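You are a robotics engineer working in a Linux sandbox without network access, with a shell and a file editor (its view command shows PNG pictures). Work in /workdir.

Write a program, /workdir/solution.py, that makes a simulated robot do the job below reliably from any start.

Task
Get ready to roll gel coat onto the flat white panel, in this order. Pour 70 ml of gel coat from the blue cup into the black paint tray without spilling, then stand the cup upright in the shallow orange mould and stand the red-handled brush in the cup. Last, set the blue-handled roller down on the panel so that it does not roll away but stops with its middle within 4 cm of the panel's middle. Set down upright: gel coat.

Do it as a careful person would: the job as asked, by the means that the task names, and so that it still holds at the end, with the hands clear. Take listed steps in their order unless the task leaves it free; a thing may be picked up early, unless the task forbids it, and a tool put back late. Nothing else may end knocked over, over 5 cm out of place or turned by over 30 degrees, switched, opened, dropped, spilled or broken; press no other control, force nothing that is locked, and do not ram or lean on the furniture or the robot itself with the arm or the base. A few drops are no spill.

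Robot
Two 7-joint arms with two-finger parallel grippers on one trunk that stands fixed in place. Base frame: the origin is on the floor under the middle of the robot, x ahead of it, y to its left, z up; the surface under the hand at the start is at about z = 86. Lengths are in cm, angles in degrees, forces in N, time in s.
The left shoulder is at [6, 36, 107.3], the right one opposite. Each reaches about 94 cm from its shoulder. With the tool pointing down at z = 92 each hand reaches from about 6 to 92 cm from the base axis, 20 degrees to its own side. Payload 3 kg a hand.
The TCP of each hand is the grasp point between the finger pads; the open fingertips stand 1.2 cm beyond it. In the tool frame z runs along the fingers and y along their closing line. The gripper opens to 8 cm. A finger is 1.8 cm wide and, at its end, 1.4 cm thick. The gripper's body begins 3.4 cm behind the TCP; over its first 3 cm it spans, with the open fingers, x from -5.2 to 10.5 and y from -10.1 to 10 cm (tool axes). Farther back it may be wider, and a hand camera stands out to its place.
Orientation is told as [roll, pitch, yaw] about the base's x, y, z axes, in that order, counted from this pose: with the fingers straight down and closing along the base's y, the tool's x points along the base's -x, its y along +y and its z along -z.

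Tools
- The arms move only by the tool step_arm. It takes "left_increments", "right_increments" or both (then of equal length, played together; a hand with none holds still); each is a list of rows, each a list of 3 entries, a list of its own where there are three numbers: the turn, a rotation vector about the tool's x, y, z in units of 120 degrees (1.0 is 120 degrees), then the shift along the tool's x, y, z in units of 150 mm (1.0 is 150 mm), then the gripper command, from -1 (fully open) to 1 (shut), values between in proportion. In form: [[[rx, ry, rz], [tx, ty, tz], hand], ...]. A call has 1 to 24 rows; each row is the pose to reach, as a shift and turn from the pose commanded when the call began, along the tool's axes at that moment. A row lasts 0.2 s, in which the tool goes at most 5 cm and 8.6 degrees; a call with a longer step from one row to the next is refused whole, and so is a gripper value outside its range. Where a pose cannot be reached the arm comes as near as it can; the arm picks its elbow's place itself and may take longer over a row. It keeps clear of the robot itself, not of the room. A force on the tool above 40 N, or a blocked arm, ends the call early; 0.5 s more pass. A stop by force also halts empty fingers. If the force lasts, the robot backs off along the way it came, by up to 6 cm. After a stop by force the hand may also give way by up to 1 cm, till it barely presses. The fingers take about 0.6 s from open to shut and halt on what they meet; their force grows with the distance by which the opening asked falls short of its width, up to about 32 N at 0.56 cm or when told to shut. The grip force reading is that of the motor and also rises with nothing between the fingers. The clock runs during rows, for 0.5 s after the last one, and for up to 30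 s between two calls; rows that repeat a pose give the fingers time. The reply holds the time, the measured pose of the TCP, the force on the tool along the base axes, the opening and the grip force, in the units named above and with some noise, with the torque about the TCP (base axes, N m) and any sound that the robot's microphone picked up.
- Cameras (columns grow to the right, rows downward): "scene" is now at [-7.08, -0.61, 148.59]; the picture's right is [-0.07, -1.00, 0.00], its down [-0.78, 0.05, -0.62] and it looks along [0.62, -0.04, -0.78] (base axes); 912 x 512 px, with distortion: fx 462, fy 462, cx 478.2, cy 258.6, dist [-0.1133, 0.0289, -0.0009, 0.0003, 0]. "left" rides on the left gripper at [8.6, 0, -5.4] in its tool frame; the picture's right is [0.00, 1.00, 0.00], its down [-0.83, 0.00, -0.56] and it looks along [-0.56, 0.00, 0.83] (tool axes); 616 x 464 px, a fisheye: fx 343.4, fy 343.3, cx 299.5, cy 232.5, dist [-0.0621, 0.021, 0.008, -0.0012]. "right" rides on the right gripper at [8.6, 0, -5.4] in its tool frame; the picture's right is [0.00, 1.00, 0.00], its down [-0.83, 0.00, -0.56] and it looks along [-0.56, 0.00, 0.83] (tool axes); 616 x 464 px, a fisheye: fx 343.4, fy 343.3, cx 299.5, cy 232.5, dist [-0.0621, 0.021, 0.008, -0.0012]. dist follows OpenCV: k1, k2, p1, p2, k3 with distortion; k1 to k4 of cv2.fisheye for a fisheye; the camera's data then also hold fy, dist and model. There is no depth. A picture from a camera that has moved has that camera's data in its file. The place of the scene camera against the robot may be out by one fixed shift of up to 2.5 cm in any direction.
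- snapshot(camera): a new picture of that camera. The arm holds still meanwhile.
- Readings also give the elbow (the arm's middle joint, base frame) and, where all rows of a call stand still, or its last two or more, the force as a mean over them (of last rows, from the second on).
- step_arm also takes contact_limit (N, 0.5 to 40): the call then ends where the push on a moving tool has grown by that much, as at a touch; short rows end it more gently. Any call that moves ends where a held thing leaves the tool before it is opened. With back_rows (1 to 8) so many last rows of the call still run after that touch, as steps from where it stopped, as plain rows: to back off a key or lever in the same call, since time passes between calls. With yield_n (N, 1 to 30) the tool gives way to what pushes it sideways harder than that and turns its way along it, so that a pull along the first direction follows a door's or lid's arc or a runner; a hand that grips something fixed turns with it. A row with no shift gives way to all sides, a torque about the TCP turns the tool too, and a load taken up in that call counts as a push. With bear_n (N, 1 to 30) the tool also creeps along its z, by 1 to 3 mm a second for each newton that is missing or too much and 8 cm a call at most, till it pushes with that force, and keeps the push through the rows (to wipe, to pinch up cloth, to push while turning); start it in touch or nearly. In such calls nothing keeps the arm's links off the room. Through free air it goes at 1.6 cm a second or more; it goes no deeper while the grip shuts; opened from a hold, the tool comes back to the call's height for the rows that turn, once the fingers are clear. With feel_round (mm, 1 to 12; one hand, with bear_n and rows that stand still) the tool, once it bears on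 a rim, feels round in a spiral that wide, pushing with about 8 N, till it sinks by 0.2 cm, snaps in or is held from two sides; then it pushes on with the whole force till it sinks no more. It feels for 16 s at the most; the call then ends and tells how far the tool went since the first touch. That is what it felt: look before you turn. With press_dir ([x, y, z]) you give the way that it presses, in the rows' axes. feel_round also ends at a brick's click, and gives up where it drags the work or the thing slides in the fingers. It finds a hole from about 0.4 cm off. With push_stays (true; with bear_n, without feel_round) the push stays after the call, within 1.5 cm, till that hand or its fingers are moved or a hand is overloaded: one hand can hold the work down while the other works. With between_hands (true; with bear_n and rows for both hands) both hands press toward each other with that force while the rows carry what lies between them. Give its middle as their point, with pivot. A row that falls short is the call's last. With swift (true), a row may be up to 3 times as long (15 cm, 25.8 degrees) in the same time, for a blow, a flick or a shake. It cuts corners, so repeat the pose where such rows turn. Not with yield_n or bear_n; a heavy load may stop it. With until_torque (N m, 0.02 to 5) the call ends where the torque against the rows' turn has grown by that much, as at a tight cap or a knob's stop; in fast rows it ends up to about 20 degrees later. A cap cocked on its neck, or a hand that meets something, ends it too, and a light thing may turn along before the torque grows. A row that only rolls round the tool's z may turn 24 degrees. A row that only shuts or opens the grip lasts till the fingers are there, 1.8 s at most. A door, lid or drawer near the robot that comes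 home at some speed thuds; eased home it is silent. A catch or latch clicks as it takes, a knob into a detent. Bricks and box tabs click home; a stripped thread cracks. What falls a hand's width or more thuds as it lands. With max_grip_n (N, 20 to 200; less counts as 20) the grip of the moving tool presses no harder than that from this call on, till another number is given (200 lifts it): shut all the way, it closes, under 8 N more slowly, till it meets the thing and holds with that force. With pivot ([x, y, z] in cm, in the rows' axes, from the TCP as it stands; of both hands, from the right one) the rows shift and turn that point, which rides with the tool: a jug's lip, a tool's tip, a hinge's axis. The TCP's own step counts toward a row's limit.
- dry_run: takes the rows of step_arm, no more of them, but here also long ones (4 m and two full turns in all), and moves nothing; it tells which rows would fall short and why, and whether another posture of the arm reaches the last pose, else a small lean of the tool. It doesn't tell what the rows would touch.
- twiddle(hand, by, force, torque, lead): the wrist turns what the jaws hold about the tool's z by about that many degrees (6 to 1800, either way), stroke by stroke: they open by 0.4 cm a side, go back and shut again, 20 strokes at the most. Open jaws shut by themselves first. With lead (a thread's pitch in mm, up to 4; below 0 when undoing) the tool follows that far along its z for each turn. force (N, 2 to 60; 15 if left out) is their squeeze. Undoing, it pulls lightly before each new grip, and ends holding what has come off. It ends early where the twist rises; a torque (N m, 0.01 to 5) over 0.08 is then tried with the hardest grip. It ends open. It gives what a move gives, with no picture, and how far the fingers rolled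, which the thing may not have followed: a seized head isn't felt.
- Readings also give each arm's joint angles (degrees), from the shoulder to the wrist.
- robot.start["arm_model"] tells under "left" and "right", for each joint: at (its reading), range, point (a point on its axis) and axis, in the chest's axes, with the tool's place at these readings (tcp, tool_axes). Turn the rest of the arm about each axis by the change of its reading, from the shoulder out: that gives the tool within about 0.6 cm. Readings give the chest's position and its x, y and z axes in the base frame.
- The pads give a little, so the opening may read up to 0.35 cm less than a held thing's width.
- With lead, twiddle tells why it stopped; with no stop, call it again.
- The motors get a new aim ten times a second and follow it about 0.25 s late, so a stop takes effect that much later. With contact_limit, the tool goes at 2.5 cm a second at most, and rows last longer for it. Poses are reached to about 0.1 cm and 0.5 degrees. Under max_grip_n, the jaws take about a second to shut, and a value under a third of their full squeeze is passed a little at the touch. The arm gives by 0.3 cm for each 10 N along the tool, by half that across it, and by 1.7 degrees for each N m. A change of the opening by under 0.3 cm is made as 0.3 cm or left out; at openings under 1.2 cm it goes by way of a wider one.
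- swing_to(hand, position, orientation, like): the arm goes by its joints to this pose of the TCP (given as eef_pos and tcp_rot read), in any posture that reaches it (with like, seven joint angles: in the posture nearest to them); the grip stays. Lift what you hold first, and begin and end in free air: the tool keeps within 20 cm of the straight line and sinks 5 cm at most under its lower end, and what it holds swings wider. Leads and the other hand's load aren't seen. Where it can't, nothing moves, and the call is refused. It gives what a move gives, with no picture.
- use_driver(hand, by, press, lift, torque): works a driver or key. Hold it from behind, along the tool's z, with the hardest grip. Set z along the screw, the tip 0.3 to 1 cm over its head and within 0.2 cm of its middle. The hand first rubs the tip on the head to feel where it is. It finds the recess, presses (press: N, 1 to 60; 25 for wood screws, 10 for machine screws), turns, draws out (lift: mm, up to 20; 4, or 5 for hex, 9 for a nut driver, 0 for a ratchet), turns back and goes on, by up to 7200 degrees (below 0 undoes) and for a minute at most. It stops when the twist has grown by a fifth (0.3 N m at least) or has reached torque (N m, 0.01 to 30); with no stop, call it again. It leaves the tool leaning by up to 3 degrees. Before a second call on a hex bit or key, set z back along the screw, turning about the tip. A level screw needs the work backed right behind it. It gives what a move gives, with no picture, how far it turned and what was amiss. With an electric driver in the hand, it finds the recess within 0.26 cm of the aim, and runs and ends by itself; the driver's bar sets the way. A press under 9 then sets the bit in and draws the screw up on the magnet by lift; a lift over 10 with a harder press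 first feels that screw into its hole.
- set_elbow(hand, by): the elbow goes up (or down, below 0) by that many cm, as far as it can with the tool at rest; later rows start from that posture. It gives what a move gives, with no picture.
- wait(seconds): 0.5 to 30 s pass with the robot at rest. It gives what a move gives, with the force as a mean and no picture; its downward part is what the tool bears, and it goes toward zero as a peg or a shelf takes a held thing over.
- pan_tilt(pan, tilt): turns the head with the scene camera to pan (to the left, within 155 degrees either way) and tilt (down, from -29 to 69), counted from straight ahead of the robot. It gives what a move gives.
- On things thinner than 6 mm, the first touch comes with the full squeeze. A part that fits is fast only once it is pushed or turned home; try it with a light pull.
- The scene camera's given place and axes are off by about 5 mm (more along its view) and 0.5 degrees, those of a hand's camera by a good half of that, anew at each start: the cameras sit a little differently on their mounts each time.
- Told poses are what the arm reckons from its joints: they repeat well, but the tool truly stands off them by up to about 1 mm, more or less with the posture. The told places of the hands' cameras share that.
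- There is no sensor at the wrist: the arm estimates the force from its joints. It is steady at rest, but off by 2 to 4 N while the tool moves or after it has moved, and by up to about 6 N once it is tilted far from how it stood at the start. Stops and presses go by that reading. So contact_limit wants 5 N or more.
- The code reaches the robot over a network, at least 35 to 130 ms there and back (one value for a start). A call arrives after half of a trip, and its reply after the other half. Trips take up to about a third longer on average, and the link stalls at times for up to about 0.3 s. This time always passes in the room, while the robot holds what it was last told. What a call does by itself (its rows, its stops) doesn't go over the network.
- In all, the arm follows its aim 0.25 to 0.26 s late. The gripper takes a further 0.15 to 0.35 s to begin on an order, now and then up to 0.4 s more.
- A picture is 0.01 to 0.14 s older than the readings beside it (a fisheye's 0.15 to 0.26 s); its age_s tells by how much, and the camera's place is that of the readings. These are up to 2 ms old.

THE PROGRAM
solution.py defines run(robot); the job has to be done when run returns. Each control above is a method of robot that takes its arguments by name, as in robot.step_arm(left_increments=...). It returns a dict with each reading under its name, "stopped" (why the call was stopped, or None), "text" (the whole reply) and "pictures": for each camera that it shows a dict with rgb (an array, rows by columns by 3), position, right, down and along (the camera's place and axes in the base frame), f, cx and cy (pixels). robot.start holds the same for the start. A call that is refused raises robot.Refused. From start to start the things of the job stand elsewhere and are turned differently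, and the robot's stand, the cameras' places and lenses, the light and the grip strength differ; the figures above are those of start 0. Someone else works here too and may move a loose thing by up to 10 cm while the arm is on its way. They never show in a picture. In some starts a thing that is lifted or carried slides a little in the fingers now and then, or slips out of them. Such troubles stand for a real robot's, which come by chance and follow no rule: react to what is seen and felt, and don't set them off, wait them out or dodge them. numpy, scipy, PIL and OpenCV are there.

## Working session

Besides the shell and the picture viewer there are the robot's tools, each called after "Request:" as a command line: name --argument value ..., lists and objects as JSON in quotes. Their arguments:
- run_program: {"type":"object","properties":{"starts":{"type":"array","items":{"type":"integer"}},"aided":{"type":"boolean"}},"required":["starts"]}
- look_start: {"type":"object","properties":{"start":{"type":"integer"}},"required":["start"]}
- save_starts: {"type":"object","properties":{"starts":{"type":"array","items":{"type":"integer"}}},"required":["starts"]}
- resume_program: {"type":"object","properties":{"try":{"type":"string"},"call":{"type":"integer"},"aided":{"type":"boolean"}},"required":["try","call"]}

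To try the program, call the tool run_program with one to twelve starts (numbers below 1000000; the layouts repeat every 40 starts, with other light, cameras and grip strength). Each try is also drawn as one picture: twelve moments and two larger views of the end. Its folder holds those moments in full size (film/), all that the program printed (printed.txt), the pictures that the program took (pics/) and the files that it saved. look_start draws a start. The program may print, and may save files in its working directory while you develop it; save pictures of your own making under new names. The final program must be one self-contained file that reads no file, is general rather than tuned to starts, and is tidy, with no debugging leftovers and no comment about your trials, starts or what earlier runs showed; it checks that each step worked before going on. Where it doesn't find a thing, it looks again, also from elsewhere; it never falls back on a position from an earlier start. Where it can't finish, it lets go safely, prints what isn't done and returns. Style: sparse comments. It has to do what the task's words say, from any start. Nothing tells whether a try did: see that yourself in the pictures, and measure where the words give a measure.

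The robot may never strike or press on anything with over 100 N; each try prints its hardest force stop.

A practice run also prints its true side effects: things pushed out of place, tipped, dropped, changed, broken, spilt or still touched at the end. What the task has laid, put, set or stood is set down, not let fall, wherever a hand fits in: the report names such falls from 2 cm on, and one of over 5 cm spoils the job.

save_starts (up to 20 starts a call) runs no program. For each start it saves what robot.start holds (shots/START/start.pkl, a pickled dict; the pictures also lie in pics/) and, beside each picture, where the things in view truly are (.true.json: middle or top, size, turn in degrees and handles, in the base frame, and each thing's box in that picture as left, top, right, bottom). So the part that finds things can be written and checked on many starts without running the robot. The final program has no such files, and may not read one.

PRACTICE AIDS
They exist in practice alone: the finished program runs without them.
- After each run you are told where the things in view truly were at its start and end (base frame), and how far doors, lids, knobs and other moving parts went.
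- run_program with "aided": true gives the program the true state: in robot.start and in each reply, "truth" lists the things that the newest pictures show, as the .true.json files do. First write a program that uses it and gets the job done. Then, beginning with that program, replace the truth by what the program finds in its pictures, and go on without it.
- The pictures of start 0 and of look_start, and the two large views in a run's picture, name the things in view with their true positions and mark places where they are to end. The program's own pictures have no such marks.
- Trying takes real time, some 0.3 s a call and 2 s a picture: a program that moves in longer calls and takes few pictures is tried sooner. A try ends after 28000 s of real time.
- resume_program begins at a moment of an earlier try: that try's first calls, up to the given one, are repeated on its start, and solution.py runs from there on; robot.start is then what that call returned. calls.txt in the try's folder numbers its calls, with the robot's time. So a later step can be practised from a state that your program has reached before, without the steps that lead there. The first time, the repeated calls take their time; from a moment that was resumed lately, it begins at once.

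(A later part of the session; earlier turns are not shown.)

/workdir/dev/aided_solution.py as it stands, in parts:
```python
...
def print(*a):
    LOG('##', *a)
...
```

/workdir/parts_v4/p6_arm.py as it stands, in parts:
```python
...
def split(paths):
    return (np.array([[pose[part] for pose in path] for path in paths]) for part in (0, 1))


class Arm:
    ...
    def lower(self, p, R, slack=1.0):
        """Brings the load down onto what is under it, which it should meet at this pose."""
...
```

View /workdir/dev/a.png

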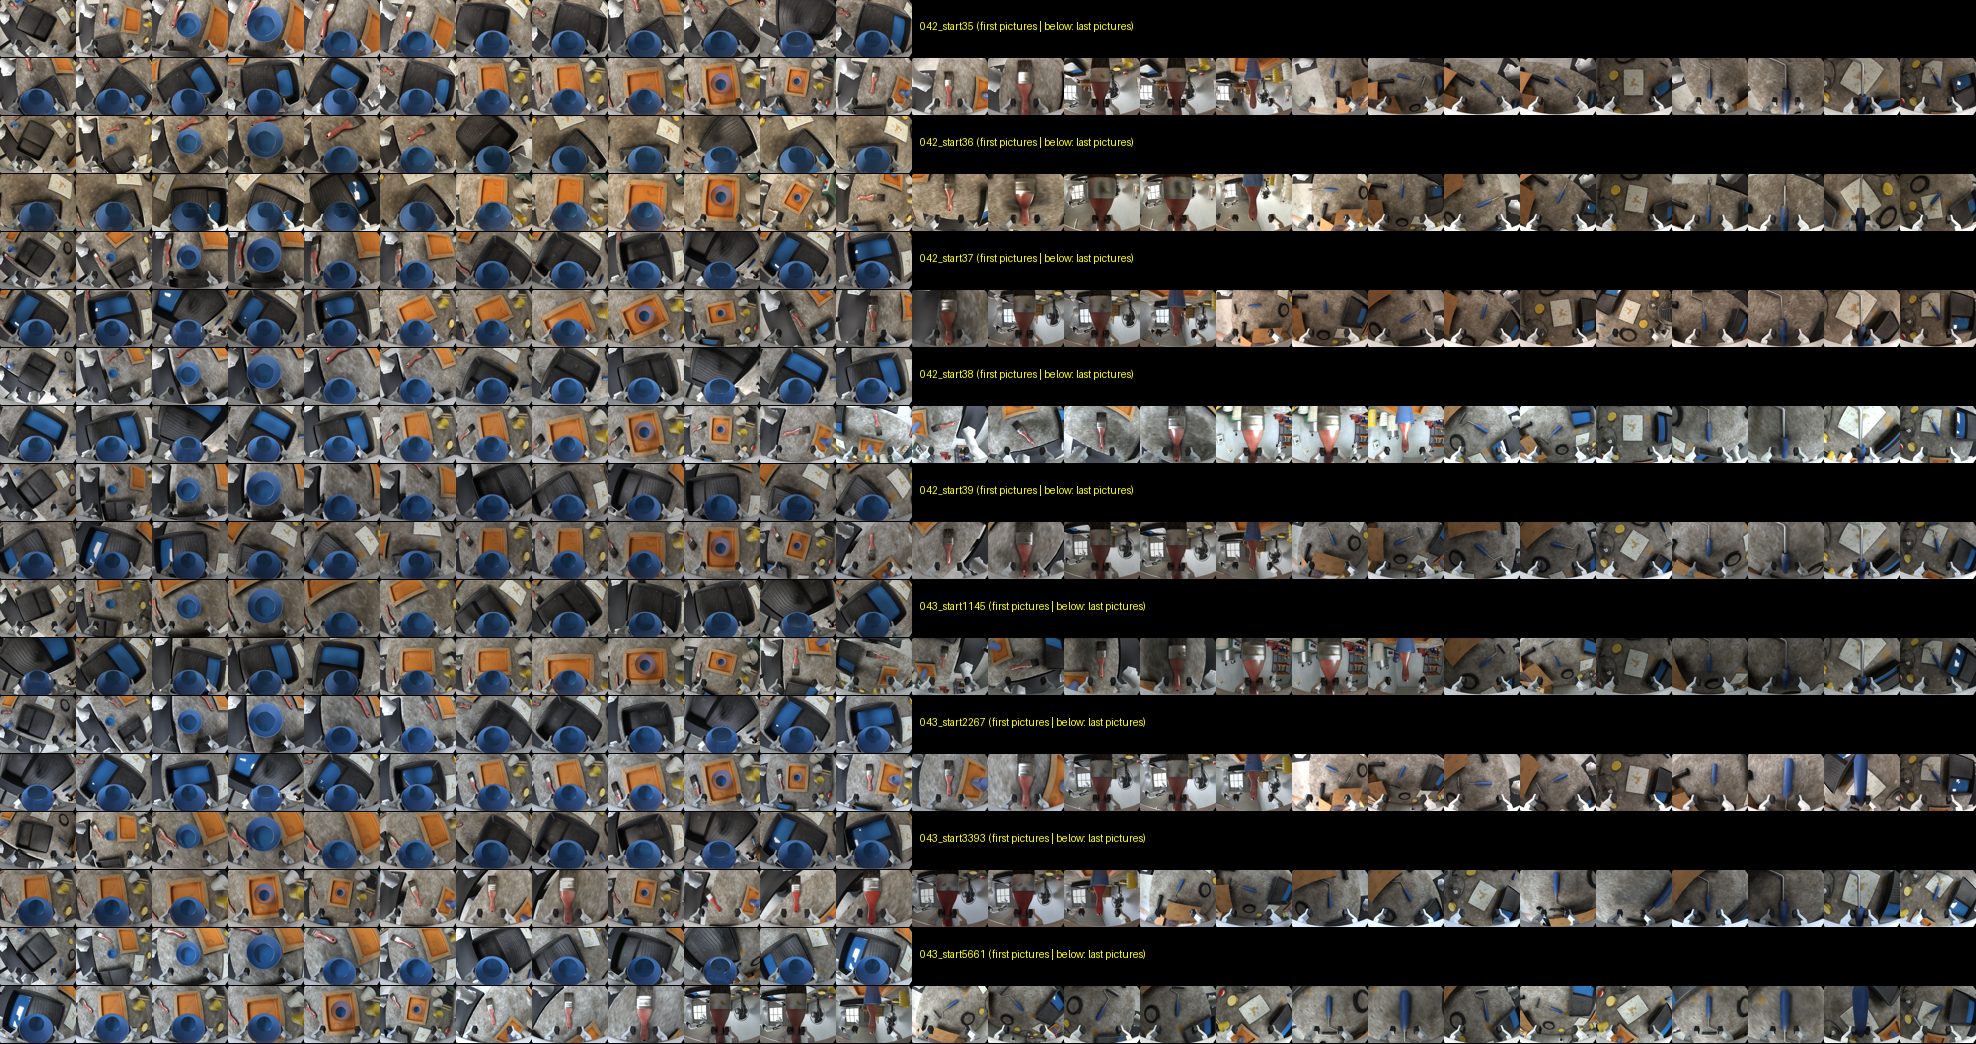

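```bash
cd /workdir; cp solution.py dev/final_v5.py; sha256sum solution.py runs/043_start4514/solution.py runs/042_start35/solution.py runs/041_start126/solution.py
python3 - <<'E'
import glob
for d in sorted(glob.glob('/workdir/runs/04[123]_start*')):
    L=[l.split() for l in open(d+'/calls.txt')]
    out=[L[i-1][0] for i in range(1,len(L)-1) if L[i][3]=='wait' and L[i+1][3]!='snapshot' and float(L[i][1])-float(L[i-1][1])<4 and L[i-1][3]!='wait']
    print(d.split('/')[-1],len(L),out)
E
cat > solution.py <<'E'
def run(robot):
    s = robot.start
    print('stopped:', s['stopped'], '| widths', s['left_gripper_width'], s['right_gripper_width'], '| z', s['left_eef_pos'][2], s['right_eef_pos'][2])
    print([l for l in s['text'].splitlines() if 'sound' in l.lower() or 'thud' in l.lower()])
E
```

```text
613fac45896e4fbb5cea9309aad1151f921c9758b067a21b323cf111a4fe7a53  solution.py
613fac45896e4fbb5cea9309aad1151f921c9758b067a21b323cf111a4fe7a53  runs/043_start4514/solution.py
613fac45896e4fbb5cea9309aad1151f921c9758b067a21b323cf111a4fe7a53  runs/042_start35/solution.py
613fac45896e4fbb5cea9309aad1151f921c9758b067a21b323cf111a4fe7a53  runs/041_start126/solution.py
041_start126 247 ['233', '239', '241']
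041_start130 279 ['56', '65', '265', '270', '272']
041_start133 243 ['225', '232', '234']
041_start136 240 ['225', '231', '233']
041_start138 242 ['226', '233', '235']
042_start35 291 ['278', '283', '285']
042_start36 355 ['340', '347', '349']
042_start37 242 ['229', '234', '236']
042_start38 271 ['255', '261', '263']
042_start39 295 ['281', '286', '288']
043_start1145 282 ['267', '273', '275']
043_start2267 237 ['221', '228', '230']
043_start3393 306 ['164', '171', '291', '296', '298']
043_start4514 346 ['53', '62', '282', '284', '334', '339', '341']
043_start5661 306 ['234', '236', '289', '296', '298']
```

Request:
resume_program --try "043_start4514" --call 53

```text
start 4514: the program ran to its end; ended at 72 s after 0 calls; force stops 0; side effects: none; picture: runs/044_start4514/film.png
truly, at the start (base frame, cm): gel coat cup middle [46.2, 7.1, 91.0], turned -29.0 degrees; paint tray middle [47.3, -19.0, 89.2], turned -11.0 degrees; mould top [66.5, 25.0, 86.6], turned -90.0 degrees; laminating brush middle [34.0, 32.4, 86.8], turned -118.0 degrees; resin roller middle [51.2, -58.3, 87.2], turned -27.0 degrees; fibreglass panel middle [77.0, -23.0, 86.6], turned 0.0 degrees; hatch mould middle [66.5, 25.0, 87.3], turned -90.0 degrees
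truly, at the end (base frame, cm): gel coat cup middle [46.5, 6.4, 91.0], turned -26.0 degrees; paint tray middle [47.3, -19.0, 89.2], turned -11.0 degrees; mould top [66.5, 25.0, 86.6], turned -90.0 degrees; laminating brush middle [34.0, 32.4, 86.8], turned -118.0 degrees; resin roller middle [51.2, -58.3, 87.2], turned -27.0 degrees; fibreglass panel middle [77.0, -23.0, 86.6], turned 0.0 degrees; hatch mould middle [66.5, 25.0, 87.3], turned -90.0 degrees
truly, parts that move: vent cock turns from 0 (shut) to 90 (open) degrees: 0 at the start, 0 to 0 on the way, 0 at the end; vice jaw slides from 0 (shut) to 80 (open) mm: 0 at the start, 0 to 0 on the way, 0 at the end; left carton flap turns from 0 (shut) to 190 (open) degrees: 200.2 at the start, 200.2 to 200.2 on the way, 200.2 at the end; roller drum turns from 0 (shut) to 360 (open) degrees: 0.9 at the start, 0.9 to 0.9 on the way, 0.9 at the end; pump switch turns from 0 (shut) to 90 (open) degrees: 0 at the start, 0 to 0 on the way, 0 at the end; catalyst pump slides from 0 (shut) to 13 (open) mm: -0 at the start, -0 to -0 on the way, -0 at the end
stopped: stopped in row 9 (left hand): the held thing left the tool; the commanded pose is now the measured one | widths 5.4 8.0 | z 103.04 125.96
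[]
```

Request:
resume_program --try "043_start4514" --call 282

```text
start 4514: the program ran to its end; ended at 443 s after 0 calls; force stops 0; side effects: roller is still touched; picture: runs/045_start4514/film.png
truly, at the start (base frame, cm): gel coat cup middle [46.2, 7.1, 91.0], turned -29.0 degrees; paint tray middle [47.3, -19.0, 89.2], turned -11.0 degrees; mould top [66.5, 25.0, 86.6], turned -90.0 degrees; laminating brush middle [34.0, 32.4, 86.8], turned -118.0 degrees; resin roller middle [51.2, -58.3, 87.2], turned -27.0 degrees; fibreglass panel middle [77.0, -23.0, 86.6], turned 0.0 degrees; hatch mould middle [66.5, 25.0, 87.3], turned -90.0 degrees
truly, at the end (base frame, cm): gel coat cup middle [46.2, 11.2, 91.0], turned -46.0 degrees; paint tray middle [47.3, -19.0, 89.2], turned -11.0 degrees; mould top [66.5, 25.0, 86.6], turned -90.0 degrees; laminating brush middle [70.3, 15.3, 89.1], turned 97.0 degrees; resin roller middle [56.7, -55.9, 91.7], turned -47.0 degrees; fibreglass panel middle [77.0, -23.0, 86.6], turned 0.0 degrees; left carton flap middle [69.1, -75.0, 99.0], turned to 200.2 degrees (shut 0.0, open 190.0); black cable middle [85.5, -49.9, 86.4]; vice jaw middle [30.0, 82.0, 93.0], slid to 0.0 (shut 0.0, open 8.0); wiring bag middle [68.3, -92.2, 96.7]
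truly, parts that move: vent cock turns from 0 (shut) to 90 (open) degrees: 0 at the start, 0 to 0 on the way, 0 at the end; pump switch turns from 0 (shut) to 90 (open) degrees: 0 at the start, 0 to 0 on the way, 0 at the end; catalyst pump slides from 0 (shut) to 13 (open) mm: -0 at the start, -0 to -0 on the way, -0 at the end; fume fan speed dial turns from 0 (shut) to 120 (open) degrees: 0 at the start, 0 to 0 on the way, 0 at the end; fume fan vanes turns from 0 (shut) to 180 (open) degrees: 0 at the start, 0 to 0 on the way, 0 at the end; left carton flap turns from 0 (shut) to 190 (open) degrees: 200.2 at the start, 200.2 to 200.2 on the way, 200.2 at the end; roller drum turns from 0 (shut) to 360 (open) degrees: 0.9 at the start, 0.9 to 112.4 on the way, 109.5 at the end; front carton flap turns from 0 (shut) to 190 (open) degrees: 214.2 at the start, 214.2 to 214.2 on the way, 214.2 at the end
stopped: None | widths 7.96 2.32 | z 126.04 92.07
[]
```

Request:
resume_program --try "043_start3393" --call 164

```text
start 3393: the program ran to its end; ended at 258 s after 0 calls; force stops 0; side effects: none; picture: runs/046_start3393/film.png
truly, at the start (base frame, cm): gel coat cup middle [49.5, 22.2, 91.0], turned -88.0 degrees; paint tray middle [48.8, -18.3, 89.2], turned -78.0 degrees; mould top [66.5, 30.0, 86.6], turned -90.0 degrees; laminating brush middle [35.6, 28.5, 86.8], turned 128.0 degrees; resin roller middle [58.3, -58.0, 87.2], turned -95.0 degrees; fibreglass panel middle [76.5, -14.1, 86.6], turned 2.0 degrees; fume fan vanes middle [98.4, -7.1, 112.5], turned to 0.0 degrees (shut 0.0, open 180.0); hatch mould middle [66.5, 30.0, 87.3], turned -90.0 degrees; fume fan speed dial middle [95.7, -6.3, 90.7], turned to 0.0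 degrees (shut 0.0, open 120.0)
truly, at the end (base frame, cm): gel coat cup middle [66.8, 29.8, 91.6], turned -73.0 degrees; paint tray middle [48.8, -18.3, 89.2], turned -78.0 degrees; mould top [66.5, 30.0, 86.6], turned -90.0 degrees; laminating brush middle [31.4, 21.4, 86.9], turned 139.0 degrees; resin roller middle [58.3, -58.0, 87.2], turned -95.0 degrees; fibreglass panel middle [76.5, -14.1, 86.6], turned 2.0 degrees; hatch mould middle [66.5, 30.0, 87.3], turned -90.0 degrees; front carton flap middle [47.0, -95.3, 97.9], turned to 214.2 degrees (shut 0.0, open 190.0)
truly, parts that move: fume fan vanes turns from 0 (shut) to 180 (open) degrees: 0 at the start, 0 to 0 on the way, 0 at the end; fume fan speed dial turns from 0 (shut) to 120 (open) degrees: 0 at the start, 0 to 0 on the way, 0 at the end; vice jaw slides from 0 (shut) to 80 (open) mm: 0 at the start, 0 to 0 on the way, 0 at the end; left carton flap turns from 0 (shut) to 190 (open) degrees: 200.2 at the start, 200.2 to 200.2 on the way, 200.2 at the end; roller drum turns from 0 (shut) to 360 (open) degrees: 0.9 at the start, 0.9 to 0.9 on the way, 0.9 at the end; front carton flap turns from 0 (shut) to 190 (open) degrees: 214.2 at the start, 214.2 to 214.2 on the way, 214.2 at the end; vent cock turns from 0 (shut) to 90 (open) degrees: 0 at the start, 0 to 0 on the way, 0 at the end; catalyst pump slides from 0 (shut) to 13 (open) mm: -0 at the start, -0 to -0 on the way, -0 at the end
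stopped: stopped in row 6 (left hand): the held thing left the tool; the commanded pose is now the measured one | widths 0.0 8.0 | z 106.4 125.96
[]
```

Request:
resume_program --try "043_start5661" --call 234

```text
start 5661: the program ran to its end; ended at 366 s after 0 calls; force stops 0; side effects: roller was dropped, not set down; resin roller was let fall 10 cm into its place; picture: runs/047_start5661/film.png
truly, at the start (base frame, cm): gel coat cup middle [43.4, 17.9, 91.0], turned 12.0 degrees; paint tray middle [40.5, -11.0, 89.2], turned 3.0 degrees; mould top [61.5, 30.0, 86.6], turned -90.0 degrees; laminating brush middle [36.3, 36.6, 86.8], turned 136.0 degrees; resin roller middle [54.5, -47.0, 87.2], turned -112.0 degrees; fibreglass panel middle [72.8, 1.8, 86.6], turned 170.0 degrees; hatch mould middle [61.5, 30.0, 87.3], turned -90.0 degrees; fume fan vanes middle [93.5, -7.1, 112.5], turned to 0.0 degrees (shut 0.0, open 180.0); mixing cup middle [79.5, 39.0, 91.0], turned -90.0 degrees; resin jug middle [78.3, 53.0, 93.2], turned 100.0 degrees; mixing cup middle [81.5, 29.0, 91.0], turned -90.0 degrees; fume fan speed dial middle [90.7, -6.3, 90.7], turned to 0.0 degrees (shut 0.0, open 120.0); wax sponge middle [90.0, -26.5, 87.3]; fume fan middle [97.5, -8.1, 105.9], turned -105.0 degrees
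truly, at the end (base frame, cm): gel coat cup middle [61.7, 29.7, 91.6], turned 29.0 degrees; paint tray middle [40.5, -11.0, 89.2], turned 3.0 degrees; mould top [61.5, 30.0, 86.6], turned -90.0 degrees; laminating brush middle [61.7, 29.6, 98.0], turned -81.0 degrees; resin roller middle [53.7, -41.5, 87.2], turned -110.0 degrees; fibreglass panel middle [72.8, 1.8, 86.6], turned 170.0 degrees; roller drum middle [49.1, -52.9, 87.3], turned to 52.6 degrees (shut 0.0, open 360.0); black cable middle [80.5, -44.9, 86.4]; left carton flap middle [64.1, -70.0, 99.0], turned to 200.2 degrees (shut 0.0, open 190.0); wax sponge middle [90.0, -26.5, 87.3]
truly, parts that move: fume fan vanes turns from 0 (shut) to 180 (open) degrees: 0 at the start, 0 to 0 on the way, 0 at the end; fume fan speed dial turns from 0 (shut) to 120 (open) degrees: 0 at the start, 0 to 0 on the way, 0 at the end; left carton flap turns from 0 (shut) to 190 (open) degrees: 200.2 at the start, 200.2 to 200.2 on the way, 200.2 at the end; roller drum turns from 0 (shut) to 360 (open) degrees: 0.9 at the start, 0.6 to 52.6 on the way, 52.6 at the end; front carton flap turns from 0 (shut) to 190 (open) degrees: 214.2 at the start, 214.2 to 214.2 on the way, 214.2 at the end; vent cock turns from 0 (shut) to 90 (open) degrees: 0 at the start, 0 to 0 on the way, 0 at the end; pump switch turns from 0 (shut) to 90 (open) degrees: 0 at the start, 0 to 0 on the way, 0 at the end; resin scale tare button slides from 0 (shut) to 2 (open) mm: -0 at the start, -0 to -0 on the way, -0 at the end
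stopped: stopped in row 5 (right hand): the held thing left the tool; the commanded pose is now the measured one | widths 8.01 0.0 | z 126.05 104.66
[]
```

```bash
cd /workdir; cp dev/final_v5.py solution.py; sha256sum solution.py runs/043_start5661/solution.py; python3 -c "import solution; print(solution.run)"; grep -nE "open\(|truth|imwrite|pickle|\.save\(" solution.py; grep -n "print(" solution.py; python3 - <<'E'
import numpy as np
r=[((68.6,-18.1),(69.4,-20.1)),((74.2,-25.0),(73.0,-22.4)),((67.2,-24.5),(68.4,-26.1)),((72.5,-19.5),(73.0,-21.2)),((77.2,-13.8),(77.9,-15.8)),((71.3,-16.0),(72,-18)),((71.5,-21.3),(72,-23)),((76.1,-11.9),(76.5,-14.1)),((75.4,-24.3),(77,-23)),((71,.8),(72.8,1.8))]
print(np.round([np.hypot(*np.subtract(*p)) for p in r],1))
E
```

```text
613fac45896e4fbb5cea9309aad1151f921c9758b067a21b323cf111a4fe7a53  solution.py
613fac45896e4fbb5cea9309aad1151f921c9758b067a21b323cf111a4fe7a53  runs/043_start5661/solution.py
<function run at 0x7fd936f3c900>
819:def footprint(name, pose):
886:        self.front = min((footprint(*thing)[:, 0].min() for thing in self.things.items()), default=0.0)
1058:            self.draw_out(arm, footprint(name, pose))
1188:                print(f'Poured {self.filled - amount:.0f} ml.')
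1264:        spans = np.array([footprint(name, place) for place in places])
1425:        print(f'Not done: {"; ".join(left)} ({reason}).' if left else 'All done.')
[2.2 2.9 2.  1.8 2.1 2.1 1.8 2.2 2.1 2.1]
```

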